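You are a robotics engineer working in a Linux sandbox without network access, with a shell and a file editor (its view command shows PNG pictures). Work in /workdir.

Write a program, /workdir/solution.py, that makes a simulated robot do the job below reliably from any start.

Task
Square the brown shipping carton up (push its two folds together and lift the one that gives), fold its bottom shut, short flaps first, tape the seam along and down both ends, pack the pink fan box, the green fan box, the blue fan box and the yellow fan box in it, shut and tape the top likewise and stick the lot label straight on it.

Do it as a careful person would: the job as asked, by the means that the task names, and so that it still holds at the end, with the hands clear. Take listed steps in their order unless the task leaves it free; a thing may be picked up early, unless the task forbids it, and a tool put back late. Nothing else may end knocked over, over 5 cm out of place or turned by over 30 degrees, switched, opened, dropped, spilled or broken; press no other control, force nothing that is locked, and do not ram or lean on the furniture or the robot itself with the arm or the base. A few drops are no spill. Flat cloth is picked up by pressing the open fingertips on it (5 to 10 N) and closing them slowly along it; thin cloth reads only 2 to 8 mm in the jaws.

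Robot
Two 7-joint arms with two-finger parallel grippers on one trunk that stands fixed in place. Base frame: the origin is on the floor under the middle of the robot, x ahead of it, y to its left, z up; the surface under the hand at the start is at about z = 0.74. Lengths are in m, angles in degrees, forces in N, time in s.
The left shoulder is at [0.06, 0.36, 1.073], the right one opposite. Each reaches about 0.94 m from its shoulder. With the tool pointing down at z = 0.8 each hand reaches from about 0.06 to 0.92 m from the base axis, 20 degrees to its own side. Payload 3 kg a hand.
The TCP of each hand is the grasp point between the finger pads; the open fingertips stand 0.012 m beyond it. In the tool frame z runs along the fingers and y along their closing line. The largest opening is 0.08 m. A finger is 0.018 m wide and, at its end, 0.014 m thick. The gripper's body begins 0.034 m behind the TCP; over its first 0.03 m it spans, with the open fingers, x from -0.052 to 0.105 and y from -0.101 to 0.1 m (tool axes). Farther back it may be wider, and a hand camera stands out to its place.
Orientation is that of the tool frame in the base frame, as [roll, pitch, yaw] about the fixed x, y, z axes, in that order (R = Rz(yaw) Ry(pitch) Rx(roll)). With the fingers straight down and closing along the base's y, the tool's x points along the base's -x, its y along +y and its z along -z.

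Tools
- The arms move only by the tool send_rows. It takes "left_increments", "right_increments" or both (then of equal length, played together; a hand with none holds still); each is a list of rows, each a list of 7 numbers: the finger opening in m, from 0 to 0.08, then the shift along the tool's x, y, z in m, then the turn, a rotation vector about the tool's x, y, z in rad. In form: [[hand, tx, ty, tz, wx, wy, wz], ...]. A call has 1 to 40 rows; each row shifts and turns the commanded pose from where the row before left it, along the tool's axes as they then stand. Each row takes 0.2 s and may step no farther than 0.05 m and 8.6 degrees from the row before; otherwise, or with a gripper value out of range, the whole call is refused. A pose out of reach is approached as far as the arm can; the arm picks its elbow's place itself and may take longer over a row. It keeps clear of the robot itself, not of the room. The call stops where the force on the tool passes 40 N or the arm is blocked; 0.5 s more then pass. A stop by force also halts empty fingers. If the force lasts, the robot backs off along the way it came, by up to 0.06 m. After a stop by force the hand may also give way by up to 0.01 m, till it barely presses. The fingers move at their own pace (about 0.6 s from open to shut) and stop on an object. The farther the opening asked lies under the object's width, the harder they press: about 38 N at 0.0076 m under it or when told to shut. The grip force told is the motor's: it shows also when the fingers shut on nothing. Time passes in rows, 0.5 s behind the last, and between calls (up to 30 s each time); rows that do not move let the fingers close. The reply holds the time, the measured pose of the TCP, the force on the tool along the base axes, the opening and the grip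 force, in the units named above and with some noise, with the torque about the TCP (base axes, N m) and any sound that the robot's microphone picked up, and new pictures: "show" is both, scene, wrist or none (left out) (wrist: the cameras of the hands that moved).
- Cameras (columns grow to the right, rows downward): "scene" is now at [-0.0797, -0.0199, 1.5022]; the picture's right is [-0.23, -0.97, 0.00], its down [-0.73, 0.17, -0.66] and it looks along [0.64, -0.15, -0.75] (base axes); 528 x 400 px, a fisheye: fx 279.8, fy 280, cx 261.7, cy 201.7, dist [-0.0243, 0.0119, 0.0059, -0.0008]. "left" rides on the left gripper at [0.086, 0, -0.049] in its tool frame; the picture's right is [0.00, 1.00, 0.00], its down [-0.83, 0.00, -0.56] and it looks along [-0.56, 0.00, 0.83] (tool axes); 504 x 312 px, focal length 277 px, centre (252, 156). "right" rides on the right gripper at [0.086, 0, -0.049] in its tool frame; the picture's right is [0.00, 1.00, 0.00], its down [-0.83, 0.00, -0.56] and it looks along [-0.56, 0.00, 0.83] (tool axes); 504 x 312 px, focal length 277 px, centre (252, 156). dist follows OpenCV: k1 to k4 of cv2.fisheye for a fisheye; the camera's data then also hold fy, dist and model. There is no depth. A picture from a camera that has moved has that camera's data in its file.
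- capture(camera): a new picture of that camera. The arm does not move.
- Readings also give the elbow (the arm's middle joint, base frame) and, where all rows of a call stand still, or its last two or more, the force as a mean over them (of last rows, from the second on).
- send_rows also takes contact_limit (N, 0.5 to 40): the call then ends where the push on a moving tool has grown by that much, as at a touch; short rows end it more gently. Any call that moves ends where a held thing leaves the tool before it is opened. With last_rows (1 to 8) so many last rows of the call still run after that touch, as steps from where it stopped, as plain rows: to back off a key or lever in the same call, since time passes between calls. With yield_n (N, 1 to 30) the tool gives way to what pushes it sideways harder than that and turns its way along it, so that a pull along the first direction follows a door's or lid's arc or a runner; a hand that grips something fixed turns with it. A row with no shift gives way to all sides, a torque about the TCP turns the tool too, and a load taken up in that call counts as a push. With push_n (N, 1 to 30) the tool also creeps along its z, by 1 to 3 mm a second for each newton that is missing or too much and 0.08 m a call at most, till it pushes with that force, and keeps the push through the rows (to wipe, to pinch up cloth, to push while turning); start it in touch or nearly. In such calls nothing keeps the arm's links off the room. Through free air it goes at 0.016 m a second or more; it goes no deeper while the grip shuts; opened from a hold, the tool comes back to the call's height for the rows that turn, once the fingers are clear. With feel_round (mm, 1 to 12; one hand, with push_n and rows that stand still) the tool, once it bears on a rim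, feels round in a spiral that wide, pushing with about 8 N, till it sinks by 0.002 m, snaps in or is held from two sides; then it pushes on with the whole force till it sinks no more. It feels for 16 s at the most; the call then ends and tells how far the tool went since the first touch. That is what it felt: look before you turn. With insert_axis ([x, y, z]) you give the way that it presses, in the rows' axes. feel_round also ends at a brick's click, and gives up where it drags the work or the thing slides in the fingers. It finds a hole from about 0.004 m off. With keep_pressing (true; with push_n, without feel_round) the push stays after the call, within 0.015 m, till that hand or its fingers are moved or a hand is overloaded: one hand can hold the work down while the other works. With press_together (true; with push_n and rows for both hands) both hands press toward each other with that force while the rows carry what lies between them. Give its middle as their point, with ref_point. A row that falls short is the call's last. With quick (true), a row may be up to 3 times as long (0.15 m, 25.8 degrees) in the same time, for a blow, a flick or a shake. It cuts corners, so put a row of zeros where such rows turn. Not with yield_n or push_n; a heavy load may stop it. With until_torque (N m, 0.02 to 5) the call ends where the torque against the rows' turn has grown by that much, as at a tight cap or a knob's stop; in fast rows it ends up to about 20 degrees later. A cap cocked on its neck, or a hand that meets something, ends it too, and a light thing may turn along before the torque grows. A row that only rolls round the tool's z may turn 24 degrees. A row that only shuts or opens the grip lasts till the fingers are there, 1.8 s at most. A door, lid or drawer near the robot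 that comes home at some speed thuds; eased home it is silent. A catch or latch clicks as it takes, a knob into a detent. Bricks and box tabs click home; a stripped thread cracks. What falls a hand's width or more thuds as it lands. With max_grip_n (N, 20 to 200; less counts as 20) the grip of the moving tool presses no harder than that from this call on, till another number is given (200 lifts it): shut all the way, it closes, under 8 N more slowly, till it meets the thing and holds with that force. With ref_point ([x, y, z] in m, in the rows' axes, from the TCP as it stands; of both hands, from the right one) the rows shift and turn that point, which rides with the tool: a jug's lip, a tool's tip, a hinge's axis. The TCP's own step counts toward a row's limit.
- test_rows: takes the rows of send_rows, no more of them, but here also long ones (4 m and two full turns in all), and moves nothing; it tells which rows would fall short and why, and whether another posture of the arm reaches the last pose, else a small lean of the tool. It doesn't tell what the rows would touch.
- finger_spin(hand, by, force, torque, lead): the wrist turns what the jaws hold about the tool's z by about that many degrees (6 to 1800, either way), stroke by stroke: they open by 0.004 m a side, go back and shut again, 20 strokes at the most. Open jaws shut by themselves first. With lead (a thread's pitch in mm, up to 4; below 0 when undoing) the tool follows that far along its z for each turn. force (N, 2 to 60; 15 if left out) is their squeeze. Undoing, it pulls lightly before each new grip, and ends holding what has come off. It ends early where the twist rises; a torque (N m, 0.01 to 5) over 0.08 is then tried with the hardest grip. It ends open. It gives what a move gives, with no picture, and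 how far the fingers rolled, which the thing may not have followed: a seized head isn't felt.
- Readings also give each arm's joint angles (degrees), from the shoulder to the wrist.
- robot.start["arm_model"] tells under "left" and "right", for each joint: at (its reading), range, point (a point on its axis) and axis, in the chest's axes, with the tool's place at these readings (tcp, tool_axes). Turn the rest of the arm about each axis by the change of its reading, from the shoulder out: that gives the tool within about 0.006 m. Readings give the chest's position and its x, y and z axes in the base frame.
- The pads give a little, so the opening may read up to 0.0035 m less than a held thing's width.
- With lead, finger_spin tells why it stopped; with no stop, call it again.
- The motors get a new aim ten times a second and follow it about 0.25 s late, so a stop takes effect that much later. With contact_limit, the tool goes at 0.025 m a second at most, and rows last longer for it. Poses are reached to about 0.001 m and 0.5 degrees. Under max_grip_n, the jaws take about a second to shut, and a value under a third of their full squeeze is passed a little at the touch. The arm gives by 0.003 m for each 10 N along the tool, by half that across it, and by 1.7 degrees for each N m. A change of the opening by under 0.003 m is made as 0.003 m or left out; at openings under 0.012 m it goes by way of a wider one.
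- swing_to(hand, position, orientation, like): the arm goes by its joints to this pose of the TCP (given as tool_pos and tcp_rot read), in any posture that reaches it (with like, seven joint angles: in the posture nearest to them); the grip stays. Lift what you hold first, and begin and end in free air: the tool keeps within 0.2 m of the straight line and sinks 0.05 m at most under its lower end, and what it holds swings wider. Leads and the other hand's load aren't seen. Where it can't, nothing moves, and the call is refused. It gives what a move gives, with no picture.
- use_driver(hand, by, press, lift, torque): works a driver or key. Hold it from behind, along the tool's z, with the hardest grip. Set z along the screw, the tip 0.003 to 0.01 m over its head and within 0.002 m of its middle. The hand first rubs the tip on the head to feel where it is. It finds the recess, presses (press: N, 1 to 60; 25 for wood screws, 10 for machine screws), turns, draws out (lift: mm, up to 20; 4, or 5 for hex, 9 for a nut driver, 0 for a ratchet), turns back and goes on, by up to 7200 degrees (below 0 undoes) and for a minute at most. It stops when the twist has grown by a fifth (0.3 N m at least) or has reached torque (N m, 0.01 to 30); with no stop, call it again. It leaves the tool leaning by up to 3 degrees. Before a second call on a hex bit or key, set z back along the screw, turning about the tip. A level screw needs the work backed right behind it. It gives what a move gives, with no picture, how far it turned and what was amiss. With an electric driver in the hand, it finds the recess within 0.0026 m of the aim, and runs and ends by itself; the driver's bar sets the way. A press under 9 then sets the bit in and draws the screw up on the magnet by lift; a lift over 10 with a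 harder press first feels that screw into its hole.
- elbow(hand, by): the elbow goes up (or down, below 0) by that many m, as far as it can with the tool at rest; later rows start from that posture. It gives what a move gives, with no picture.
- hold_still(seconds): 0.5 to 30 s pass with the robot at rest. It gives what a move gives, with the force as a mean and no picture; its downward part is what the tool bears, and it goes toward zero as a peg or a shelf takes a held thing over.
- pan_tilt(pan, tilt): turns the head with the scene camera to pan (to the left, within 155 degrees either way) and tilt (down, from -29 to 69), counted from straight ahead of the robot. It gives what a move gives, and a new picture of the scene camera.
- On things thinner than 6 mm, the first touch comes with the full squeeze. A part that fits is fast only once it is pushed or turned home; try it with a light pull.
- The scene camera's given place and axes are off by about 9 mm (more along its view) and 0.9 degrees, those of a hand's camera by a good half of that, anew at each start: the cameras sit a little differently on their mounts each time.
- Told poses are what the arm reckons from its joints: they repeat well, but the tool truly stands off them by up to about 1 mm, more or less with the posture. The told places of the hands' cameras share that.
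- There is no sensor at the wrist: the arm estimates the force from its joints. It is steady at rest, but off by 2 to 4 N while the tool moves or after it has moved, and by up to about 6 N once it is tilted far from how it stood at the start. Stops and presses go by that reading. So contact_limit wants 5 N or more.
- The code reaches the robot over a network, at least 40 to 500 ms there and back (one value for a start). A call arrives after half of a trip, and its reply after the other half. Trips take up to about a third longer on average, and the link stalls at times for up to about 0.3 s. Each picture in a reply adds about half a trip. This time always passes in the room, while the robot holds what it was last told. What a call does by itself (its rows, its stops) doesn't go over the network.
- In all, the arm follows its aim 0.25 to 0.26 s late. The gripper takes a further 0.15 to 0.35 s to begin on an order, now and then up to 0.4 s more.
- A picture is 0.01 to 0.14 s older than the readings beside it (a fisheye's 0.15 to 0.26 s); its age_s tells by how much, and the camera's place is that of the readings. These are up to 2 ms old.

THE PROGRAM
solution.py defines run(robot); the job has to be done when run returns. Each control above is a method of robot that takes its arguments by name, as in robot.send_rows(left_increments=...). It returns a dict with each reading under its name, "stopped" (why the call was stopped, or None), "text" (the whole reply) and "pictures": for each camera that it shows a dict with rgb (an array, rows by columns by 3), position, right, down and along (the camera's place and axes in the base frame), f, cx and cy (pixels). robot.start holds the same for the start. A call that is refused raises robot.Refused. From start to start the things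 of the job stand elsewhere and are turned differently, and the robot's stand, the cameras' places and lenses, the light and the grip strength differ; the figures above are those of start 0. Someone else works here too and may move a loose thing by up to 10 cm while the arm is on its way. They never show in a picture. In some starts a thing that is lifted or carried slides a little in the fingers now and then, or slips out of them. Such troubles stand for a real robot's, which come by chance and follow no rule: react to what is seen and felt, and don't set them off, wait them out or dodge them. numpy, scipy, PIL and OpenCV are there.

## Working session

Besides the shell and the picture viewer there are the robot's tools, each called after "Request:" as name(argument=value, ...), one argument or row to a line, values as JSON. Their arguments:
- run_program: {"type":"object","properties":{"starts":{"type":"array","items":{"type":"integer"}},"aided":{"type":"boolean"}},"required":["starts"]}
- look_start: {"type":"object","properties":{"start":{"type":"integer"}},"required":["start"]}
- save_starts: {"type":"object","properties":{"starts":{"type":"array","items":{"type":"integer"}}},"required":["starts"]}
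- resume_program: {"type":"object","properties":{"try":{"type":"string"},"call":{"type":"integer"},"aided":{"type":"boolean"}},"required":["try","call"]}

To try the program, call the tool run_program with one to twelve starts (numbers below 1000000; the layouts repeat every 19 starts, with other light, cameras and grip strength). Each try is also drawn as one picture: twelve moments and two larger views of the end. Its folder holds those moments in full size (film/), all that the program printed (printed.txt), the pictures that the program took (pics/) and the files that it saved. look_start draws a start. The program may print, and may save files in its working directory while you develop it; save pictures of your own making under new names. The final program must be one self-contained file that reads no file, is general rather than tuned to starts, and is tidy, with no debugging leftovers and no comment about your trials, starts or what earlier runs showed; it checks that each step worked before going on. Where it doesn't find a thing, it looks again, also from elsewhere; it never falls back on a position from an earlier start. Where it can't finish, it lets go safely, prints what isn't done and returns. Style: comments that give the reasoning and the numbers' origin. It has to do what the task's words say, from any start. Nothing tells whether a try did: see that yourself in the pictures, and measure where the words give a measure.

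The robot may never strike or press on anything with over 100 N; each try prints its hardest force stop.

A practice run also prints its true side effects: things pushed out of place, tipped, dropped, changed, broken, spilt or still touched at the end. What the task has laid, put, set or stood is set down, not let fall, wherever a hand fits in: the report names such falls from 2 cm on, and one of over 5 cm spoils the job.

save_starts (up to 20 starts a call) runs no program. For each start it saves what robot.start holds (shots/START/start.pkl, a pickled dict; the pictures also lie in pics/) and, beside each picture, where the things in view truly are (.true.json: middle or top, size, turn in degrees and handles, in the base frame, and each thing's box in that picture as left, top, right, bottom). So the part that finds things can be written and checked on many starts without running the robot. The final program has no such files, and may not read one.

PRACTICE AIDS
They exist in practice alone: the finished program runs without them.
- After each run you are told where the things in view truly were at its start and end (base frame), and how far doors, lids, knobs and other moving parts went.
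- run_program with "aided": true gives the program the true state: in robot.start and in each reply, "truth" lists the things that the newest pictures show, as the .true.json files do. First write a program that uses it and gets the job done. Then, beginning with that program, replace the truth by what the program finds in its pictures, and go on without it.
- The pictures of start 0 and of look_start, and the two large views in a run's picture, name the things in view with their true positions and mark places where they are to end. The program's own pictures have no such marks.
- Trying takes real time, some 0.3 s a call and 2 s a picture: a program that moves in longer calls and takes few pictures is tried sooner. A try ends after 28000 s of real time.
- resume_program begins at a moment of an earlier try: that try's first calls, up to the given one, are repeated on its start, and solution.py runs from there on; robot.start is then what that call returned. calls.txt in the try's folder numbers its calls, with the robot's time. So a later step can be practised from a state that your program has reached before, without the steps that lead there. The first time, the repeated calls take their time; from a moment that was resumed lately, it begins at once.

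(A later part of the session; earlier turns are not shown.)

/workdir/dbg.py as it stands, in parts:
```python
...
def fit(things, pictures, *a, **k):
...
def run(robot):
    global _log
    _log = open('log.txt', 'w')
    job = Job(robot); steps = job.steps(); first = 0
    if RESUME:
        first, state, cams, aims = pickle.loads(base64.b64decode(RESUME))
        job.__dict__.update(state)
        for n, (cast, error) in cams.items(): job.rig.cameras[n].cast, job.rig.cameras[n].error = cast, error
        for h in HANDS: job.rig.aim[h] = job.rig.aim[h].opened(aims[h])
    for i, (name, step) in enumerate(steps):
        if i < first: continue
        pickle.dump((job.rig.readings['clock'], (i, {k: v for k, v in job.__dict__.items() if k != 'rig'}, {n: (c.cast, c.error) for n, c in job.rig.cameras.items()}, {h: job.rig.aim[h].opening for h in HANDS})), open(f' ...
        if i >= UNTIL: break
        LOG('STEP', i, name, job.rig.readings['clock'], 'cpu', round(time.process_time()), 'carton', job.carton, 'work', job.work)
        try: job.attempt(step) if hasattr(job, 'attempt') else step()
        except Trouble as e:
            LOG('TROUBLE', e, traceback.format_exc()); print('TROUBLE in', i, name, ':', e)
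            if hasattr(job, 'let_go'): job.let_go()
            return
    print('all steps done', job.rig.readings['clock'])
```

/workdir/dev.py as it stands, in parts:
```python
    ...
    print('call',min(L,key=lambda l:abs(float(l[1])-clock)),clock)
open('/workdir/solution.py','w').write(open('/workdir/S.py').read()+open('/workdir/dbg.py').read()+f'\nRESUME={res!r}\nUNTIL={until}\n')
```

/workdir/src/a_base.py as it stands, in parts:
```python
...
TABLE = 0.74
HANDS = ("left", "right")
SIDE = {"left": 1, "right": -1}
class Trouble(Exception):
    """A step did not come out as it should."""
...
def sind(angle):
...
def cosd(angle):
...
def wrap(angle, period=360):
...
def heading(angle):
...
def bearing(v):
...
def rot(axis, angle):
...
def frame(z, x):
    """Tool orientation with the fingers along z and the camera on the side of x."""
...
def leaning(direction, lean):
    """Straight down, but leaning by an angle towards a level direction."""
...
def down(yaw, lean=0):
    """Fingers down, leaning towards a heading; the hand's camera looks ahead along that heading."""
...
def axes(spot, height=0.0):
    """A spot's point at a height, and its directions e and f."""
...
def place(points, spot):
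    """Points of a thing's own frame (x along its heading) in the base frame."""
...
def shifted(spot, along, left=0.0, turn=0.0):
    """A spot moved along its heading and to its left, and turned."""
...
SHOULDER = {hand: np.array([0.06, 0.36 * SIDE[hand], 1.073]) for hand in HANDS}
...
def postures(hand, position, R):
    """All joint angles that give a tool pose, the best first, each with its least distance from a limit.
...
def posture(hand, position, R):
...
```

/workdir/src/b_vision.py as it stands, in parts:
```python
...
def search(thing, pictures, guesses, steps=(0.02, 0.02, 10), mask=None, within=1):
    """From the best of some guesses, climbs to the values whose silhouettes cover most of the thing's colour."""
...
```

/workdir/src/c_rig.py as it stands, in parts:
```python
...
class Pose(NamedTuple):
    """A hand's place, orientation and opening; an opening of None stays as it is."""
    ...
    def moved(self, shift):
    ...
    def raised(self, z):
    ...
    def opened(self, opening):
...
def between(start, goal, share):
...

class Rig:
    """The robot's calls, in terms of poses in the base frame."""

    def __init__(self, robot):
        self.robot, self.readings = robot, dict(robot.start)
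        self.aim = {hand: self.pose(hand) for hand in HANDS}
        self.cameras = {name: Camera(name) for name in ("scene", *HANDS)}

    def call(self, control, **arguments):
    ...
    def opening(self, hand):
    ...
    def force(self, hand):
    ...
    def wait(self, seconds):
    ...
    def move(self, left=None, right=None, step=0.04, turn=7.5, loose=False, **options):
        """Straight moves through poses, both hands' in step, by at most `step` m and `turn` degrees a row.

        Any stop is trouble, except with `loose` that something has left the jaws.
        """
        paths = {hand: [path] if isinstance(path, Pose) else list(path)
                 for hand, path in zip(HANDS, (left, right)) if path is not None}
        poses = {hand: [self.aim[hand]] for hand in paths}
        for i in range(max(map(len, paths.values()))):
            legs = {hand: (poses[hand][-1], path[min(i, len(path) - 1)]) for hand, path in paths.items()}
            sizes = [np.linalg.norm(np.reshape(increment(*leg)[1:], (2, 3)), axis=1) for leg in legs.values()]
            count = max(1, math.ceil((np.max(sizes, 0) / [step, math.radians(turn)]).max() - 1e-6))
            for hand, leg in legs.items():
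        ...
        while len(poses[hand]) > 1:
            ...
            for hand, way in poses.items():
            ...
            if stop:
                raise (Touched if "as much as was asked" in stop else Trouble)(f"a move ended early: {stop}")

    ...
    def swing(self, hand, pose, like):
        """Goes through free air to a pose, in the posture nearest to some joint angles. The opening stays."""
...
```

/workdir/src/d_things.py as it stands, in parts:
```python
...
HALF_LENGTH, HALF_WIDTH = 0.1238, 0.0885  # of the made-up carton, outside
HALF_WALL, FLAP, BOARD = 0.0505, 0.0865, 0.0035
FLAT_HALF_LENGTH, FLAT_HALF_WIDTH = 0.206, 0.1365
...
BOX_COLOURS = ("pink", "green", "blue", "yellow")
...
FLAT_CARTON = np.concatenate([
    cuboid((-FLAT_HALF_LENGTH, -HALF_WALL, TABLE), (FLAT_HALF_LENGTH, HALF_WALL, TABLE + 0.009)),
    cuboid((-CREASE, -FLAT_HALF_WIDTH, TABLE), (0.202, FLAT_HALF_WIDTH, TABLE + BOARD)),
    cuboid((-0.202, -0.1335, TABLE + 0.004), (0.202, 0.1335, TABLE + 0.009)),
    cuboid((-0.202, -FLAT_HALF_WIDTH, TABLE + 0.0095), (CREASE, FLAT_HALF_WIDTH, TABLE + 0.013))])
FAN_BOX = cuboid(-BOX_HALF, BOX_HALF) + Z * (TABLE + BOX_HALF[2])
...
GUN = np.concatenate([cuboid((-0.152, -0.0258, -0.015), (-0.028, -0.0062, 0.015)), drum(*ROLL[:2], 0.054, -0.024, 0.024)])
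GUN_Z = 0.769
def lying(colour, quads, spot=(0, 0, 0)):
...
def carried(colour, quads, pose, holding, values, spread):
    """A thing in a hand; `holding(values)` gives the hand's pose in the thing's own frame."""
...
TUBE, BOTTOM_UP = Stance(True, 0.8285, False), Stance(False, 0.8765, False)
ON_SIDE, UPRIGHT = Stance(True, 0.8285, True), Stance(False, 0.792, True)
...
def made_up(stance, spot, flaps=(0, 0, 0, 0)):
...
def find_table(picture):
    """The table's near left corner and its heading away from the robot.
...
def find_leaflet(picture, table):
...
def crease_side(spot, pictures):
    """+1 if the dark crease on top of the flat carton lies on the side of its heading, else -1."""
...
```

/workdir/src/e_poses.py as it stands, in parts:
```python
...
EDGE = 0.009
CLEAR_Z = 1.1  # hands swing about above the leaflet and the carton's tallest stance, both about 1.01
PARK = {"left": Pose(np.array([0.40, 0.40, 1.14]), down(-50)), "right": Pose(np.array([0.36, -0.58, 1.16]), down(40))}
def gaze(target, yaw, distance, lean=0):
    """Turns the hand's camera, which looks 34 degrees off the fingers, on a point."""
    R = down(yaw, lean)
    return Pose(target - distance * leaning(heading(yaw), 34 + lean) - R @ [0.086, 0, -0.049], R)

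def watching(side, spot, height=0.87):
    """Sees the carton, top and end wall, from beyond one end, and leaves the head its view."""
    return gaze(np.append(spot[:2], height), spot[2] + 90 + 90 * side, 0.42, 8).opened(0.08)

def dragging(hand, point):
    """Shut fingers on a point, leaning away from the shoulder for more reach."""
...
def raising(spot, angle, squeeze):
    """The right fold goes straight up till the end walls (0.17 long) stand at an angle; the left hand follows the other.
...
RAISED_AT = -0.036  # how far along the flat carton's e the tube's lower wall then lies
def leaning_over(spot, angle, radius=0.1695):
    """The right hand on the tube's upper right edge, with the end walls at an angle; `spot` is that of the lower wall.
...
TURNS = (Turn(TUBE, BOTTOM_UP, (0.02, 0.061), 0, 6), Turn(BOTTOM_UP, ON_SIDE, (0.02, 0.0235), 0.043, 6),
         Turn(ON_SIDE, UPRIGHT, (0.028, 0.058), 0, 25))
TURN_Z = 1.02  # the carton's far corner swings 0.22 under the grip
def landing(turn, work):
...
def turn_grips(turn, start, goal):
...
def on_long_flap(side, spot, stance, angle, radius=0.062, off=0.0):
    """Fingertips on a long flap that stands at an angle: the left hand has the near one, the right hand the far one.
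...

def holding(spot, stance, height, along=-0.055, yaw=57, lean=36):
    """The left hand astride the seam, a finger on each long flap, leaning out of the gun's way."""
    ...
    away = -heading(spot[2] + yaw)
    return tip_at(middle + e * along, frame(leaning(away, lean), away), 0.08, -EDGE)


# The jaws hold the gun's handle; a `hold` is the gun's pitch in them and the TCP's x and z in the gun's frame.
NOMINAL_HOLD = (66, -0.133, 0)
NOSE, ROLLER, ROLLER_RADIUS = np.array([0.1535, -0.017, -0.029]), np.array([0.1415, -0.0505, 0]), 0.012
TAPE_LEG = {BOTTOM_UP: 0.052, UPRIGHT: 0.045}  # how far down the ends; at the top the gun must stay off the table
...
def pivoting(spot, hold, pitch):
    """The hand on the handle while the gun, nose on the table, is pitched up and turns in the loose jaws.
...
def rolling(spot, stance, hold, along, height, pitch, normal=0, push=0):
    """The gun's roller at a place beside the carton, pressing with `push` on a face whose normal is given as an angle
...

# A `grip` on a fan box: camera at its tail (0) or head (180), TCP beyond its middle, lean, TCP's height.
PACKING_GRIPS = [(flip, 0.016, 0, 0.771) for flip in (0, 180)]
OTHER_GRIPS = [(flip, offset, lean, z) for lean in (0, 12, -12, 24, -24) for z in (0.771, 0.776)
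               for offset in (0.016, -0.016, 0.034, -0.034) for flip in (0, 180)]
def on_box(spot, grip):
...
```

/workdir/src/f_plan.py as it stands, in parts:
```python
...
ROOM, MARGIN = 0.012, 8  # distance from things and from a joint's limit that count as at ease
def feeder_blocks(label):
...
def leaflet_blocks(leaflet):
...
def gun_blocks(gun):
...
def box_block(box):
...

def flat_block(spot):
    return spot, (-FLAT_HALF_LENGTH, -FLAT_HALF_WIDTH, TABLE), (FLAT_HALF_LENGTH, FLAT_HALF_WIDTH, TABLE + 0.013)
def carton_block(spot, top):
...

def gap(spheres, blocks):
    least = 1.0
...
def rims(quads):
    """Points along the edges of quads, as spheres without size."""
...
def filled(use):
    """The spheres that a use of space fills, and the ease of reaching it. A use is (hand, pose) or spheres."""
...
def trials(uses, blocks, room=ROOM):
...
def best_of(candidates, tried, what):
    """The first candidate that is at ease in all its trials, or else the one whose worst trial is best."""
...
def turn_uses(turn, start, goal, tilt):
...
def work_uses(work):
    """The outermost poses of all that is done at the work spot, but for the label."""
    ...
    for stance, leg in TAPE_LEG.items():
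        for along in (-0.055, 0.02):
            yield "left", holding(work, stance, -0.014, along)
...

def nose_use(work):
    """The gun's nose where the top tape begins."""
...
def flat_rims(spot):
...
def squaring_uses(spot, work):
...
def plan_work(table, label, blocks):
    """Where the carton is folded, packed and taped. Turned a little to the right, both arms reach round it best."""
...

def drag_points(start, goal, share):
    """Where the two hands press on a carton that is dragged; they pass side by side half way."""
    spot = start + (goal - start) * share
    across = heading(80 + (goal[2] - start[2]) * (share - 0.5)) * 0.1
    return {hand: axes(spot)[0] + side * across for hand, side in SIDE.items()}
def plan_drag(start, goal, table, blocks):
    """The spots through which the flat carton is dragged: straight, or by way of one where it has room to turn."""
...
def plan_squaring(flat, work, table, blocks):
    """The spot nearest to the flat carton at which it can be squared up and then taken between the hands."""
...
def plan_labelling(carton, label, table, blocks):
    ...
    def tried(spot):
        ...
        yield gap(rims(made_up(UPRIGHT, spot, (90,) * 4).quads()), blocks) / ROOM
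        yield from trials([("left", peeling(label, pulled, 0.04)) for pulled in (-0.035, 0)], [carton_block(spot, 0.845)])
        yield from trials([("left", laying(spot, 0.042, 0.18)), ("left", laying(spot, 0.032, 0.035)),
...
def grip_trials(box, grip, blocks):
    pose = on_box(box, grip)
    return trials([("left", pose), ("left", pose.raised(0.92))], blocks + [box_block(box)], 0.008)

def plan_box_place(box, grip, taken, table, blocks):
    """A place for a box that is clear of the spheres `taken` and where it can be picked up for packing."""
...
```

View /workdir/runs/062_start9/film.png

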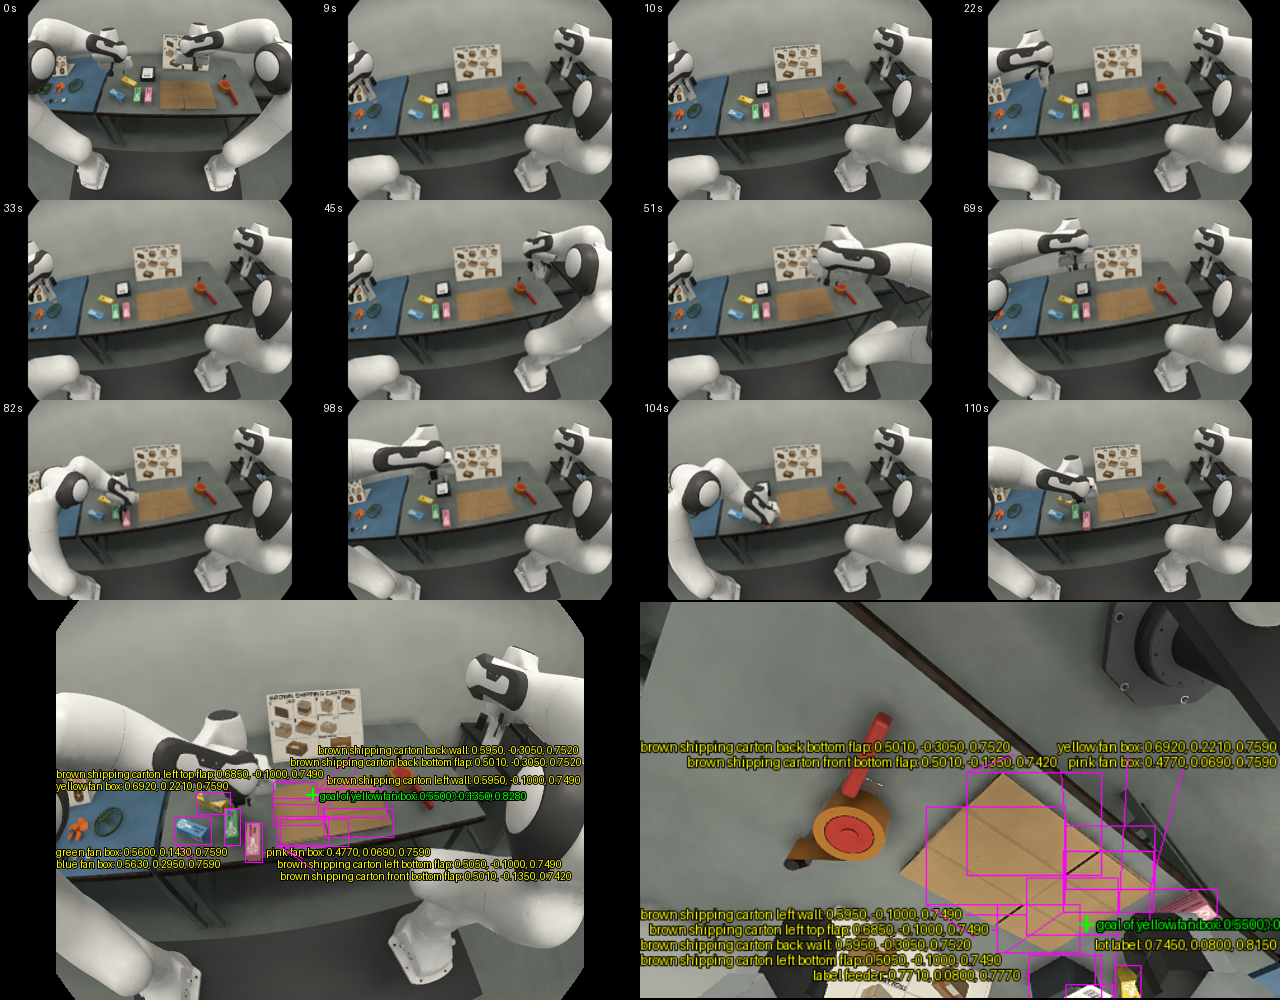

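```bash
cd /workdir && python - <<'EOF'
s=open('src/c_rig.py').read()
s=s.replace('''class Rig:''','''class Dropped(Trouble):
    """What a hand held has left it."""


class Rig:''')
s=s.replace('''                raise (Touched if "as much as was asked" in stop else Trouble)(f"a move ended early: {stop}")''','''                kind = Touched if "as much as was asked" in stop else Dropped if "left the tool" in stop else Trouble
                raise kind(f"a move ended early ({stop})")''')
open('src/c_rig.py','w').write(s)
s=open('src/e_poses.py').read()
s=s.replace("def holding(spot, stance, height, along=-0.055, yaw=57, lean=36):","def holding(spot, stance, height, along=-0.07, yaw=57):").replace("frame(leaning(away, lean), away), 0.08, -EDGE)","frame(leaning(away, 36), away), 0.08, -EDGE)")
s=s.replace('''# The jaws hold the gun's handle;''','''def standing_by(spot, stance):
    """Where the left hand waits while the gun passes."""
    return holding(spot, stance, 0.06, 0.05, 50).moved(-0.16 * axes(spot)[2])


# The jaws hold the gun's handle;''')
s=s.replace('''# A `grip` on a fan box''','''def gun_approach(spot, stance, hold):
    """From the right, over the raised flaps, to beside the left end. It starts nearer the robot, to stay in reach."""
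    way = ((-0.27, 0.04, -55, 0.1), (-0.15, 0.08, -55, 0.06), (0, 0.08, -55, 0), (0.17, 0.075, -60, 0), (0.19, 0, -70, 0),
           (0.18, -TAPE_LEG[stance], -80, 0))
    return [rolling(spot, stance, hold, *key).moved(-nearer * axes(spot)[2]) for *key, nearer in way]


# A `grip` on a fan box''')
s=s.replace("PACKING_GRIPS = [(flip, 0.016, 0, 0.771)","PACKING_GRIPS = [(flip, 0.018, 0, 0.771)")
open('src/e_poses.py','w').write(s)
s=open('src/f_plan.py').read()
old=s[s.index("        for along in (-0.055, 0.02):"):s.index("def nose_use")]
new='''        for pose in (holding(work, stance, -0.014), holding(work, stance, -0.014, 0.02), standing_by(work, stance)):
            yield "left", pose
        for pose in gun_approach(work, stance, NOMINAL_HOLD):
            yield "right", pose
        for key in ((0.124, 0.012, -80), (-0.112, 0.012, -38), (-0.226, -leg, -38)):
            yield "right", rolling(work, stance, NOMINAL_HOLD, *key)


'''
s=s.replace(old,new)
s=s.replace('''def drag_points(start, goal, share):
    """Where the two hands press on a carton that is dragged; they pass side by side half way."""
    spot = start + (goal - start) * share
    across = heading(80 + (goal[2] - start[2]) * (share - 0.5)) * 0.1''','''def drag_points(start, goal, share):
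    """Where the two hands press on a carton that is dragged; they pass side by side half way."""
    spot = start + (goal - start) * share
    across = heading(80 + (goal[2] - start[2]) * (share - 0.5)) * 0.09''')
open('src/f_plan.py','w').write(s)
EOF
cat > src/g_job.py <<'EOF'


# ---------------------------------------------------------------- the job

GOOD_MATCH = 0.5  # a rightly placed shape finds edges under 0.7 to 1 of its outline, a wrong one under far less
OPEN, FOLDED, SHUT = (0, 0, 0, 0), (88, 50, 88, 50), (90, 90, 90, 90)
# Each hand sees its half of the table from three sides: the point looked at, and the headings.
VIEWS = {"left": ((0.54, 0.08, TABLE), (-170, -80, 30)), "right": ((0.54, -0.35, TABLE), (170, 80, -30))}


def apart(spot, other):
    """How far two spots differ; a turn counts as the way of a point 0.1 out."""
    return np.linalg.norm((spot - other)[:2]) + 0.1 * abs(math.radians(wrap(spot[2] - other[2])))


def aligned(spot, like):
    """The spot of a thing that looks the same from both ends, with the heading nearer to that of another."""
    return np.append(spot[:2], like[2] + wrap(spot[2] - like[2], 180))


def within_reach(hand, pose):
    """A pose in free air, drawn towards the shoulder till the arm reaches it at ease."""
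    inward = heading(bearing(SHOULDER[hand] - pose.position))
    poses = [pose.moved(inward * distance) for distance in np.arange(0, 0.25, 0.02)]
    return next((near for near in poses if posture(hand, near.position, near.R)[1] >= MARGIN), pose)


def both(make, *keys):
    """The two hands' paths through the poses `make(side, *key)`."""
    return {hand: [make(side, *key) for key in keys] for hand, side in SIDE.items()}


def found(thing):
    return thing.match > GOOD_MATCH and thing.evidence >= 12


class Job:
    def __init__(self, robot):
        self.rig = Rig(robot)
        self.table = self.carton = self.gun = self.label = self.leaflet = self.work = None  # spots
        self.boxes = {}  # the spots of the fan boxes that are still on the table
        self.stance, self.skew, self.flaps = None, 0, OPEN  # the flat carton has no stance

    # ------------------------------------------------------------ getting about

    def rise(self, *hands):
        low = {hand: within_reach(hand, self.rig.aim[hand].raised(CLEAR_Z))
               for hand in hands if self.rig.aim[hand].position[2] < CLEAR_Z - 0.005}
        if low:
            self.rig.move(**low)

    def fly(self, wrist=None, **paths):
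        """Up, through free air and down to the start of each hand's path, and along it.

        `wrist` is a wish for the angle of the last joint.
        """
        self.rise(*paths)
        for hand, path in paths.items():
            pose = path if isinstance(path, Pose) else path[0]
            options = postures(hand, pose.position, pose.R)
            if not options:
                raise Trouble(f"the {hand} arm cannot reach {pose.position.round(2)}")
            joints, _ = options[0] if wrist is None else min(options, key=lambda option: abs(option[0][6] - wrist))
            self.rig.swing(hand, within_reach(hand, pose.raised(max(CLEAR_Z, pose.position[2]))), joints)
        self.rig.move(**paths)

    def park(self, *hands):
        away = {hand: PARK[hand] for hand in hands if np.linalg.norm(self.rig.aim[hand].position - PARK[hand].position) > 0.005}
        if away:
            self.fly(**away)

    def let_go(self):
        """After trouble the hands draw back along their fingers and go to their parking places."""
        for hand in HANDS:
            with contextlib.suppress(Trouble):
                pose = self.rig.aim[hand] = self.rig.pose(hand)
                if pose.position[2] < CLEAR_Z - 0.005:
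                    self.rig.move(**{hand: pose.moved(Z * 0.01 - pose.R[:, 2] * 0.03)}, step=0.01, loose=True)
                    self.rise(hand)
        for hand in HANDS:
            with contextlib.suppress(Trouble):
                self.park(hand)

    # ------------------------------------------------------------ looking

    def outlooks(self):
        """Pictures of the table from one place after another, for as long as they are asked for."""
        self.park(*HANDS)
        yield self.rig.picture("scene")
        for hand, (target, yaws) in VIEWS.items():
            for yaw in yaws:
                self.fly(**{hand: gaze(np.array(target), yaw, 0.48)})
                yield self.rig.picture(hand)
            self.park(hand)

    def locate(self, what, finder, pictures=()):
        """Searches the whole table for a thing, in the given pictures and then in new ones."""
        for picture in itertools.chain(pictures, self.outlooks()):
            with contextlib.suppress(Trouble):
                thing = finder(picture, self.table)
                fit([thing], [picture])
                if found(thing):
                    self.park(*HANDS)
                    return thing
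        raise Trouble(f"{what} was not found")

    def locate_box(self, colour, pictures=()):
        return self.locate(f"the {colour} fan box", partial(find_box, colour), pictures)

    def refit(self, thing, *cameras, steps=(0.02, 0.02, 10)):
        """Fits a thing to new pictures. Someone may have moved it by 0.1 m, so the search starts all round."""
        self.pictures = [self.rig.picture(name) for name in cameras]
        shifts = (0, -0.04, 0.04, -0.08, 0.08)
        search(thing, self.pictures, [shifted(thing.spot, along, left) for along in shifts for left in shifts], steps)
        fit([thing], self.pictures)
        return found(thing)

    def survey(self):
        """Finds everything, and learns how the cameras sit on their mounts from seeing it all from many sides."""
        self.rig.call("pan_tilt", pan=-12, tilt=48)
        pictures = list(self.outlooks())
        self.table = find_table(pictures[0])
        carton = self.locate("the flat carton", find_flat_carton, pictures)
        gun, label = self.locate("the tape gun", find_gun, pictures), self.locate("the label", find_label, pictures)
        boxes = [self.locate_box(colour, pictures) for colour in BOX_COLOURS]
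        if crease_side(carton.spot, pictures[:1]) < 0:
            carton.values[2] += 180
        fit([carton, gun, label, *boxes], pictures, (0.03, 0.02, 0.008, 0.004), list(self.rig.cameras.values()))
        self.table = find_table(pictures[0])
        leaflet = find_leaflet(pictures[0], self.table)
        fit([leaflet], pictures[:1])
        self.carton, self.gun, self.label, self.leaflet = carton.spot, gun.spot, label.spot, leaflet.spot
        self.carton[2] = 85 + wrap(self.carton[2] - 85)
        self.boxes = {box.colour: box.spot for box in boxes}

    def carton_shape(self):
        if self.stance is None:
            return lying("card", FLAT_CARTON, self.carton)
        return made_up(self.stance, self.carton, self.flaps)

    def measure(self):
        """Looks at the carton with the head and from beyond both ends, and takes its spot, skew and flaps from that."""
        flat = self.stance is None
        for turn in (0, -30, 30):
            carton = self.carton_shape()
            self.fly(**{hand: watching(side, (*self.carton[:2], (85 if flat else self.carton[2]) + turn), 0.8 if flat else 0.87)
                        for hand, side in SIDE.items()})
            steps = (0.02, 0.02, 10) if flat else (0.02, 0.02, 10, 0 if self.stance.shut else 8, 20, 20, 20, 20)
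            if self.refit(carton, "scene", *HANDS, steps=steps):
                break
        else:
            if not flat:
                raise Trouble("the carton does not stand as it should")
            carton = self.locate("the flat carton", find_flat_carton)
        self.carton = aligned(carton.spot, self.carton)
        if not flat:
            self.skew, self.flaps = carton.values[3], carton.values[4:]

    def confirm(self):
        """A last look before the hands touch the carton."""
        carton = self.carton_shape()
        if self.refit(carton, "scene", *HANDS) and apart(carton.spot, self.carton) > 0.01:
            self.carton = carton.spot
            raise Trouble("the carton has been moved")

    # ------------------------------------------------------------ making room

    def fixed_blocks(self):
        """What has to stay where it is."""
        return feeder_blocks(self.label) + leaflet_blocks(self.leaflet) + gun_blocks(self.gun)

    def blocks_around(self, colour):
        """All that lies on the table but one box."""
        others = [box_block(spot) for other, spot in self.boxes.items() if other != colour]
        return self.fixed_blocks() + others + [carton_block(self.carton, self.stance)]

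    def pick_box(self, colour, choose):
        """Grips a fan box as `choose(spot)` says, looking at it from above and again just before the fingers go round it."""
        rig = self.rig
        for _ in range(6):
            grip = choose(self.boxes[colour])
            self.fly(left=on_box(self.boxes[colour], grip).raised(0.9))
            for z in (0.9, 0.815):
                spot = self.boxes[colour]
                rig.move(left=[on_box(spot, grip).raised(rig.aim["left"].position[2]), on_box(spot, grip).raised(z)])
                box = lying(colour, FAN_BOX, spot)
                seen = self.refit(box, "left")
                self.boxes[colour] = aligned((box if seen else self.locate_box(colour)).spot, spot)
                if not seen or apart(self.boxes[colour], spot) > 0.012:
                    break
            else:
                pose = on_box(self.boxes[colour], grip)
                with contextlib.suppress(Touched):
                    rig.move(left=[pose.raised(0.81), pose], step=0.005, contact_limit=10)
                    if 0.033 < rig.grip("left", 0, 20) < 0.049:  # the box is 0.045 wide, or 0.038 on its side
                        return grip
                    rig.grip("left", pose.opening)
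        raise Trouble(f"the {colour} fan box could not be picked up")

    def carry_box(self, pose):
        """Lifts the box to the pose's height and takes it there, turning the way that the wrist's last joint allows."""
        rig = self.rig
        start = rig.aim["left"].raised(max(pose.position[2], 0.87))
        rig.move(left=[rig.aim["left"].raised(min(0.87, start.position[2])), within_reach("left", start)], step=0.02)
        joints, _ = posture("left", pose.position, pose.R)
        if joints is None:
            raise Trouble(f"the left arm cannot reach {pose.position.round(2)}")
        change = joints - rig.joints("left")
        middle = between(rig.aim["left"], pose, 0.5)._replace(R=rot(Z, (change[6] - change[0] - change[2]) / 2) @ start.R)
        rig.move(left=[middle.opened(0), pose.opened(0)], step=0.03)
        if rig.opening("left") < 0.03:
            raise Dropped("the box has slipped out")

    def set_box_down(self, spot, grip):
        pose = on_box(spot, grip)
        self.carry_box(pose.raised(0.87))
        self.rig.move(left=pose.opened(0).raised(0.83))
        with contextlib.suppress(Touched):  # a box that has slid in the fingers meets the table sooner
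            self.rig.move(left=pose.opened(0), step=0.005, contact_limit=8)
        self.rig.grip("left", pose.opening)
        self.rise("left")

    def move_box(self, colour, taken):
        """Sets a box down where it is clear of the spheres `taken` and easy to pick up for packing."""
        blocks, goals = self.blocks_around(colour), []

        def choose(spot):
            grip = best_of(OTHER_GRIPS, lambda grip: grip_trials(spot, grip, blocks), f"the fingers at the {colour} fan box")
            goals.append(plan_box_place(spot, grip, taken, self.table, blocks))
            return grip

        with contextlib.suppress(Dropped):  # it is looked for again in any case
            grip = self.pick_box(colour, choose)
            self.set_box_down(goals[-1], grip)

    def locate_boxes(self):
        self.park(*HANDS)
        scene = self.rig.picture("scene")
        self.boxes = {colour: self.locate_box(colour, [scene]).spot for colour in self.boxes}

    def clear_away(self, *uses):
        """Moves the boxes that are in the way of some uses of space, beginning with the outermost."""
        taken = np.concatenate([filled(use)[0] for use in uses])
        for _ in range(9):
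            self.locate_boxes()
            in_the_way = [colour for colour, spot in self.boxes.items() if gap(taken, [box_block(spot)]) < ROOM]
            if not in_the_way:
                return
            self.move_box(max(in_the_way, key=lambda colour: self.boxes[colour][1]), taken)
        raise Trouble("the fan boxes could not be cleared away")

    def drag(self, goal, top):
        """Slides the carton to a spot, with both hands pressing on it down to a height."""
        def hands(*shares, z=top):
            return {hand: [dragging(hand, drag_points(self.carton, goal, share)[hand] + Z * z) for share in shares] for hand in HANDS}

        self.fly(**hands(0, z=top + 0.025))
        self.confirm()
        self.rig.move(**hands(0), step=0.004)
        self.rig.move(**hands(*np.linspace(0, 1, 2 + int(abs(goal[2] - self.carton[2]) / 5))[1:]), step=0.008)
        self.rig.move(**hands(1, z=top + 0.025), step=0.01)
        self.carton = goal
        self.measure()

    def make_room(self):
        """Chooses where to work, clears that of boxes and brings the flat carton to where it can be squared up."""
        blocks = self.fixed_blocks()
        self.work = plan_work(self.table, self.label, blocks)
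        for _ in range(5):
            goal = plan_squaring(self.carton, self.work, self.table, blocks)
            way = [goal] if goal is self.carton else plan_drag(self.carton, goal, self.table, blocks)
            swept = [flat_rims(a + (b - a) * share) for a, b in zip(way, way[1:]) for share in np.linspace(0.2, 1, 5)]
            self.clear_away(*swept, *squaring_uses(goal, self.work), *work_uses(self.work))
            if len(way) == 1:
                return
            self.drag(way[1], 0.7455)  # 0.003 to 0.007 into the card, which the arms' give makes 9 to 19 N
        raise Trouble("the flat carton could not be brought to a free place")

    # ------------------------------------------------------------ squaring and turning

    def square_up(self):
        if self.stance is None:
            self.make_room()
            self.raise_fold()
            self.lean_over(80)
        for _ in range(3):
            if abs(self.skew) < 5:
                return
            if self.skew > 0:
                self.park("left")
                self.fly(right=leaning_over(self.carton, 80 - self.skew, 0.2145))
                self.rig.move(right=leaning_over(self.carton, 88 - self.skew), step=0.005)
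                self.lean_over(100 - self.skew)
        raise Trouble("the carton does not stay square")

    def raise_fold(self):
        """Pushes the two folds together and lifts the right one, which gives."""
        rig = self.rig

        def folds(*keys, up=0.0):
            return {hand: [raising(self.carton, *key)[i].moved(Z * up) for key in keys] for i, hand in enumerate(HANDS)}

        self.fly(**folds((0, -0.012), up=0.1))
        rig.move(**folds((0, -0.008), up=0.025), step=0.02)
        self.confirm()
        rig.move(**folds((0, -0.008)), step=0.005)
        # 0.009 of squeeze from each side is about 23 N, enough to start the buckling; less holds the fold later.
        rig.move(**folds((0, 0.009)), step=0.002)
        rig.move(**folds((4, 0.009), (10, 0.009), (15, 0.006), (25, 0.004), (40, 0.003), (50, 0.002), (60, 0.002), (72, 0.002)),
                 step=0.004)
        rig.move(right=rig.aim["right"].moved(-Z * 0.008), step=0.004)
        e = heading(self.carton[2])
        rig.move(left=[rig.aim["left"].moved(e * out + Z * up) for out, up in ((0.02, 0.005), (0.05, 0.1), (0.15, 0.25))], step=0.02)
        self.carton, self.stance = shifted(self.carton, RAISED_AT), TUBE

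    def lean_over(self, angle):
        """The creases spring back by some 45 degrees, so the walls are held at 135 for a while."""
        self.rig.move(right=[leaning_over(self.carton, a) for a in np.linspace(angle, 135, 7)], step=0.005)
        self.rig.wait(6)
        self.rig.move(right=[leaning_over(self.carton, a, 0.1775) for a in np.linspace(135, 90, 6)]
                      + [leaning_over(self.carton, 80, 0.2145)], step=0.006)
        self.measure()

    def turn(self, turn):
        """Takes the carton between the hands by its end walls and turns its near side up."""
        if self.stance == turn.after:
            return
        rig, start, goal = self.rig, self.carton, landing(turn, self.work)
        self.clear_away(*turn_uses(turn, start, goal, turn.tilt), *work_uses(self.work))
        first, last = turn_grips(turn, start, goal)

        def high(point, z=TURN_Z):
            return np.append(point[:2], z)

        self.fly(**both(at_end, (high(first, CLEAR_Z), start[2], -90, 0.19), (high(first), start[2], -90, 0.15), (first, start[2], -90, 0.14)))
        self.confirm()
        rig.move(**both(at_end, (first, start[2], -90, 0.131)), step=0.005)
        free = rig.force("left") - rig.force("right")
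        # Each hand is sent 0.006 into its wall, which the arms' give makes about 13 N.
        rig.move(**both(at_end, (first, start[2], -90, 0.1175)), step=0.003)
        if (rig.force("left") - rig.force("right") - free) @ heading(start[2]) / 2 < 6:
            raise Trouble("the hands did not feel the carton between them")
        rig.move(**both(at_end, (first + Z * 0.02, start[2], -90, 0.1175)), step=0.01)
        turning = [(high(first + (last - first) * share), start[2] + (goal[2] - start[2]) * share, 90 * share - 90, 0.1175)
                   for share in np.linspace(0, 1, 19)]
        rig.move(**both(at_end, *turning, (last + Z * 0.035, goal[2], 0, 0.1175)), step=0.02)
        rig.move(**both(at_end, *[(last + Z * 0.035 * (1 - share), goal[2], 0, 0.1175, 6 + (turn.tilt - 6) * min(1, share * 1.15))
                                  for share in np.linspace(0, 1, 13)[1:]]), step=0.003)
        rig.move(**both(at_end, (last, goal[2], 0, 0.13, turn.tilt)), step=0.004)
        self.carton, self.stance, self.flaps = goal, turn.after, OPEN
        rig.move(**both(at_end, (last, goal[2], 0, 0.145, turn.tilt), (high(last, 1.0), goal[2], 0, 0.16, turn.tilt),
                        (high(last, CLEAR_Z), goal[2], 0, 0.2, 30)))
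        self.measure()

    # ------------------------------------------------------------ flaps

    def fold_short_flaps(self):
        """A flap springs back by about 49 degrees, so each is held at 136, deep in the empty carton."""
        def keys(*pairs):
            return both(on_short_flap, *[(self.carton, *pair) for pair in pairs])

        self.fly(**keys((-0.02, 0.17), (-0.015, 0.1)))
        self.confirm()
        self.rig.move(**keys((-0.015, 0.07), (0, 0.07), (0.025, 0.063), (0.045, 0.048), (0.057, 0.025), (0.06, 0.002)), step=0.008)
        deep = (0.06, -0.03), (0.05, -0.033), (0.042, -0.036), (0.036, -0.038)
        self.rig.move(**keys(*deep), step=0.004)
        self.rig.wait(12)
        self.rig.move(**keys(*deep[-2::-1], (0.06, 0.01)), step=0.006)
        self.rig.move(**keys((0.06, 0.06), (0.03, 0.15)))
        self.flaps = (85, 0, 85, 0)
        self.measure()
        if min(self.flaps[::2]) < 60:
            raise Trouble("a short flap has not stayed down")

    def long_flap_path(self, side, *keys):
        return [on_long_flap(side, self.carton, self.stance, *key) for key in keys]

    def fly_to_long_flap(self, hand, angle):
        """Comes from the hand's own end to just outside its long flap."""
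        pose = on_long_flap(SIDE[hand], self.carton, self.stance, angle, off=0.02)
        self.fly(**{hand: [pose.moved(Z * 0.13 + heading(self.carton[2]) * 0.1 * SIDE[hand]), pose.moved(Z * 0.1), pose]})

    def release_long_flaps(self):
        """After a while under the fingers the flaps stay at about 50 degrees, low enough for one hand to press both."""
        self.rig.wait(10)
        _, e, f = axes(self.carton)
        self.rig.move(**{hand: [self.rig.aim[hand].moved(Z * 0.1 - f * 0.03 * side + e * out * side) for out in (0, 0.12)]
                         for hand, side in SIDE.items()}, step=0.015)
        self.flaps = FOLDED
        self.measure()
        if min(self.flaps[::2]) < 60 or min(self.flaps[1::2]) < 40:
            raise Trouble("the flaps have not stayed folded")

    def fold_long_flaps(self):
        for hand in HANDS:
            self.fly_to_long_flap(hand, 0)
        keys = [(angle,) for angle in range(0, 61, 10)] + [(angle, 0.047) for angle in (66, 75, 84)]
        self.rig.move(**{hand: self.long_flap_path(side, *keys) for hand, side in SIDE.items()}, step=0.008)
        self.release_long_flaps()

    def fold_top(self):
        """The boxes leave no room to overbend the short flaps. So one finger of each hand holds its short flap down
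        while the other draws the far long flap over both; that flap then keeps them down.
        """
        rig = self.rig

        def corners(*keys):
            return both(at_corner, *[(self.carton, *key) for key in keys])

        self.fly(**corners((-0.08, 0.2, 0.023, -25), (-0.03, 0.1, 0.023, -25), (-0.015, 0.05, 0.023, -25)))
        self.confirm()
        short = (0, 0.05), (0.02, 0.045), (0.024, 0.03), (0.024, 0.01), (0.024, -0.008)
        rig.move(**corners(*[(*pair, 0.023, -25) for pair in short]), step=0.005)
        rig.move(**corners(*[(0.024, -0.008, 0.023, -25 - 18 * min(1, 2 * share), 0.08 - 0.06 * share)
                             for share in np.linspace(0, 1, 16)[1:]]), loose=True)
        # The far finger, 0.034 from the near one's back, now stays put on its flap while the near one slips out.
        height, across = 0.034 * sind(43) - 0.008, 0.034 * cosd(43) + 0.023
        rig.move(**corners(*[(0.024, height, across, -43 + 36 * min(1, 1.6 * share), 0.02 + 0.044 * share, True)
                             for share in np.linspace(0, 1, 13)[1:]]), loose=True)
        rig.move(**corners((0.024, 0.004, across - 0.003, -7, 0.064, True)), step=0.003, loose=True)
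        rig.wait(6)
        away = (0.024, 0.03, 0.055), (0, 0.08, 0.06), (-0.05, 0.15, 0.05), (-0.08, 0.22, 0.05)
        rig.move(**corners(*[(*key, -7, 0.064, True) for key in away]), step=0.01, loose=True)
        # The right hand presses the far flap home and so holds the carton against the push on the near one.
        self.fly_to_long_flap("right", 30)
        rig.move(right=self.long_flap_path(-1, (35,), (50,), (60,), (66, 0.05), (75, 0.05), (85, 0.05), (90, 0.05, -0.006)), step=0.008)
        self.fly_to_long_flap("left", 0)
        keys = [(angle,) for angle in range(0, 61, 10)] + [(angle, 0.047) for angle in (66, 75, 86)]
        rig.move(left=self.long_flap_path(1, *keys), step=0.008)
        self.release_long_flaps()

    # ------------------------------------------------------------ tape

    def pick_gun(self):
        """Grips the handle loosely, lets the gun swing nose down in the jaws, and then grips it hard."""
        rig = self.rig
        for _ in range(5):
            self.fly(right=pivoting(self.gun, NOMINAL_HOLD, 0).opened(0.05).raised(0.92))
            for z in (0.92, 0.815):
                spot = self.gun
                pose = pivoting(spot, NOMINAL_HOLD, 0).opened(0.05)
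                rig.move(right=[pose.raised(rig.aim["right"].position[2]), pose.raised(z)])
                gun = lying("gun", GUN + Z * GUN_Z, spot)
                seen = self.refit(gun, "right", "scene")
                self.gun = (gun if seen else self.locate("the tape gun", find_gun)).spot
                if not seen or apart(self.gun, spot) > 0.012:
                    break
            else:
                pose = pivoting(self.gun, NOMINAL_HOLD, 0).opened(0.05)
                with contextlib.suppress(Touched):
                    rig.move(right=[pose.raised(0.81), pose], step=0.005, contact_limit=10)
                    if 0.016 < rig.grip("right", 0, 20) < 0.028:  # the handle is 0.022 wide
                        rig.move(right=[pivoting(self.gun, NOMINAL_HOLD, pitch) for pitch in np.linspace(0, NOMINAL_HOLD[0], 14)[1:]], step=0.012)
                        rig.grip("right", 0)
                        return
                    rig.grip("right", 0.05)
        raise Trouble("the tape gun could not be picked up")

    def measure_hold(self, hold):
        gun = carried("gun", GUN, self.rig.pose("right"), gun_holding, hold, (6, 0.006, 0.004))
        fit([gun], [self.rig.picture(name) for name in ("right", "scene", "left")], (0.03, 0.012, 0.005, 0.003))
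        if not found(gun):
            raise Trouble("the tape gun does not sit in the hand as it should")
        return gun.values

    def return_gun(self, hold):
        rig = self.rig
        upright = pivoting(self.gun, hold, hold[0])
        rig.move(right=[upright.moved(Z * 0.1), upright.moved(Z * 0.02)], step=0.03)
        rig.move(right=upright.moved(Z * 0.002), step=0.004)
        rig.grip("right", 0, 20)
        rig.move(right=[pivoting(self.gun, hold, pitch) for pitch in np.linspace(hold[0], 0, 14)[1:]], step=0.012, loose=True)
        rig.grip("right", 0.05)
        self.rise("right")

    def run_tape(self, hold):
        """Up the left end, along the seam and down the right end, while the left hand holds the flaps and the carton."""
        rig, leg, radius = self.rig, TAPE_LEG[self.stance], ROLLER_RADIUS
        gun, holder = partial(rolling, self.carton, self.stance, hold), partial(holding, self.carton, self.stance)
        wall = HALF_LENGTH + radius
        # With its last joint near -175 the left wrist bulges away from the gun.
        self.fly(left=standing_by(self.carton, self.stance), wrist=-175)
        rig.move(right=gun_approach(self.carton, self.stance, hold), step=0.03)
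        rig.move(left=holder(0.06, yaw=50), step=0.02)
        rig.move(left=[holder(-0.008, yaw=50), holder(-0.014)], step=0.005, turn=3)
        rig.move(right=[gun(wall, -leg, -80, 0, 6.3), gun(wall, -0.006, -80, 0, 6.3)], step=0.005)
        # The card's edge is soft, so the roller cuts the corner.
        rig.move(right=[gun(HALF_LENGTH - 0.008 * sind(a) + radius * cosd(a), radius * sind(a) - 0.006 * cosd(a), -80, a, 5.8)
                        for a in range(10, 91, 10)] + [gun(0.075, radius, -80, 90, 5.8)], step=0.004)
        rig.move(left=[holder(0.02), standing_by(self.carton, self.stance)], step=0.02)
        # The gun lies back on the way, so that the roller can get round the second corner.
        rig.move(right=[gun(0.075 - 0.187 * share, radius, 42 * share - 80, 90, 5.8) for share in np.linspace(0, 1, 8)[1:]], step=0.006)
        rig.move(left=holder(0.02, 0.02), step=0.02)
        rig.move(left=holder(-0.016, 0.02), step=0.004)
        rig.move(right=[gun(-0.132, -0.001, -38), gun(-0.145, 0, -38), gun(-0.14, -0.012, -38)], step=0.003)
        rig.move(right=[gun(-wall, -0.014, -38, 180, 9), gun(-wall, -leg, -38, 180, 9)], step=0.005)
        rig.move(right=gun(-wall - 0.09, -leg, -38), step=0.008)  # the tape tears on the blade
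        rig.move(right=gun_approach(self.carton, self.stance, hold)[0], left=holder(0.03, 0.02))

    def tape(self):
        self.park("right")
        self.pick_gun()
        hold = NOMINAL_HOLD
        try:
            self.rig.move(right=self.rig.aim["right"].moved(Z * 0.06), step=0.015)
            self.rig.move(right=gun_approach(self.carton, self.stance, hold)[0], step=0.025)
            hold = self.measure_hold(hold)
            self.run_tape(hold)
            self.fly(left=watching(1, self.carton))
            hold = self.measure_hold(hold)
        finally:
            self.return_gun(hold)
        self.flaps = SHUT
        self.measure()
        if min(self.flaps) < 78 or not is_taped(self.carton, self.stance, self.pictures):
            raise Trouble("the tape does not hold the seam")

    def steps(self):
        return [("look at the table", self.survey), ("square the carton up", self.square_up),
                ("stand it bottom up", partial(self.turn, TURNS[0])), ("fold the short bottom flaps", self.fold_short_flaps),
                ("fold the long bottom flaps", self.fold_long_flaps), ("tape the bottom", self.tape),
                ("lay it on its side", partial(self.turn, TURNS[1])), ("stand it upright", partial(self.turn, TURNS[2]))]


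def run(robot):
    pass
EOF
python - <<'EOF'
s=open('/workdir/src/f_plan.py').read()
old=s[s.index("def flat_block"):s.index("def gap(")]
new='''def carton_block(spot, stance, top=None):
    if stance is None:
        return spot, (-FLAT_HALF_LENGTH, -FLAT_HALF_WIDTH, TABLE), (FLAT_HALF_LENGTH, FLAT_HALF_WIDTH, TABLE + 0.013)
    half_width = HALF_WALL + FLAP if stance.on_wall else HALF_WIDTH
    top = top or stance.height + (HALF_WIDTH if stance.on_wall else HALF_WALL + FLAP)
    return spot, (-HALF_LENGTH, -half_width, TABLE), (HALF_LENGTH, half_width, top)


'''
s=s.replace(old,new).replace("[carton_block(spot, 0.845)]","[carton_block(spot, UPRIGHT, 0.845)]")
s=s.replace('''    return trials([("left", pose), ("left", pose.raised(0.92))], blocks + [box_block(box)], 0.008)''','''    yield from trials([("left", pose), ("left", pose.raised(0.92))], blocks + [box_block(box)], 0.008)
    yield gap(rims(place(FAN_BOX, box) + Z * 0.05), blocks) / 0.002  # it may lie under the label''')
open('/workdir/src/f_plan.py','w').write(s)
s=open('/workdir/src/d_things.py').read()
s+='''

def is_taped(spot, stance, pictures):
    return True
'''
open('/workdir/src/d_things.py','w').write(s)
s=open('/workdir/src/e_poses.py').read()
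s=s.replace("return Pose(target - distance * leaning(heading(yaw), 34 + lean) - R @ [0.086, 0, -0.049], R)","return Pose(target - distance * leaning(heading(yaw), 34 + lean) - R @ [0.086, 0, -0.049], R, 0.08)").replace(", 0.42, 8).opened(0.08)",", 0.42, 8)")
open('/workdir/src/e_poses.py','w').write(s)
s=open('/workdir/dbg.py').read()
s=s.replace("if k != 'rig'}","if k not in ('rig', 'pictures')}")
open('/workdir/dbg.py','w').write(s)
EOF
./dev.py 5; python -c "import solution"; time python k21.py | cut -c1-170
```

```text
0 W [ 0.52 -0.2  70.  ] 0.11 1 17 nose 0.114 0.2 | Q [ 0.52 -0.38 91.96] 1 0 0.1 |  K [0.02 0.2 ] 1.0
1 W [ 0.47 -0.18 80.  ] 0.15 1 17 nose 0.072 1.2 | Q [ 0.47 -0.23 90.71] 1 0 0.1 |  K [-0.03 -0.12] 6.2
2 W [ 0.6  -0.16 90.  ] 0.11 1 17 nose 0.067 0.7 | Q [ 0.65 -0.32 90.  ] 1 0 0.5 | [] K [ 0.02 -0.14] 5.1
3 W [ 0.47 -0.2  80.  ] 0.15 1 17 nose 0.096 2.1 | Q [ 0.51 -0.19 87.28] 1 0 0.1 |  K [0. 0.] 5.7
4 W [ 0.48 -0.18 80.  ] 0.13 1 17 nose 0.099 2.6 | Q [ 0.51 -0.14 90.  ] 1 0 0.2 | [] K [0. 0.] 3.3
5 W [ 0.58 -0.18 80.  ] 0.11 1 17 nose 0.112 0.5 | Q [ 0.65 -0.24 75.  ] 1 0 0.1 | [] K [0. 0.] 4.4
6 W [ 0.57 -0.18 80.  ] 0.11 1 17 nose 0.096 0.7 | Q [ 0.64 -0.22 95.  ] 1 0 0.3 | [] K [0. 0.] 1.7
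7 W [ 0.5 -0.2 70. ] 0.13 1 17 nose 0.09 0.3 | Q [ 0.53 -0.34 95.  ] 1 0 0.3 | [] K [-0.01 -0.14] 3.2
8 W [ 0.52 -0.2  70.  ] 0.11 1 17 nose 0.108 0.2 | Q [ 0.59 -0.32 95.  ] 1 0 0.4 | [] K [0.01 0.24] 2.4
9 W [ 0.5 -0.2 75. ] 0.11 1 17 nose 0.106 0.9 | Q [ 0.55 -0.18 85.  ] 1 0 0.2 | [] K [0. 0.] 4.4
10 W [ 0.52 -0.2  70.  ] 0.11 1 17 nose 0.101 0.2 | Q [ 0.58 -0.33 79.7 ] 1 0 0.1 |  K [ 0.01 -0.06] 4.0
11 W [ 0.51 -0.2  80.  ] 0.13 1 17 nose 0.094 1.4 | Q [ 0.54 -0.18 85.  ] 1 0 0.4 | [] K [0. 0.] 6.2
12 W [ 0.48 -0.2  75.  ] 0.11 1 17 nose 0.077 0.7 | Q [  0.51  -0.3  100.  ] 1 0 0.1 | [] K [ 0.02 -0.02] 1.3
13 W [ 0.5  -0.18 85.  ] 0.13 1 17 nose 0.087 2.7 | Q [ 0.53 -0.2  90.  ] 1 0 0.9 | [] K [0. 0.] 6.4
14 W [ 0.54 -0.2  85.  ] 0.11 1 17 nose 0.097 1.3 | Q [ 0.57 -0.2  90.  ] 1 0 0.3 | [] K [0. 0.] 4.4
15 W [ 0.56 -0.2  70.  ] 0.11 1 17 nose 0.107 0.2 | Q [ 0.57 -0.3  85.  ] 1 0 0.2 | [] K [ 0.01 -0.06] 1.8
16 W [ 0.43 -0.2  90.  ] 0.11 1 17 nose 0.094 2.4 | Q [  0.44  -0.04 100.  ] 1 0 1.0 | [] K [ 0.02 -0.04] 6.2
17 W [ 0.54 -0.16 75.  ] 0.11 1 17 nose 0.076 0.5 | Q [ 0.59 -0.28 95.  ] 1 0 0.6 | [] K [ 0.02 -0.04] 1.6
18 W [ 0.59 -0.16 80.  ] 0.11 1 17 nose 0.086 0.4 | Q [ 0.66 -0.24 90.  ] 1 0 0.4 | [] K [ 0.02 -0.06] 4.8
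real	0m28.208s
user	0m26.820s
sys	0m0.108s
```

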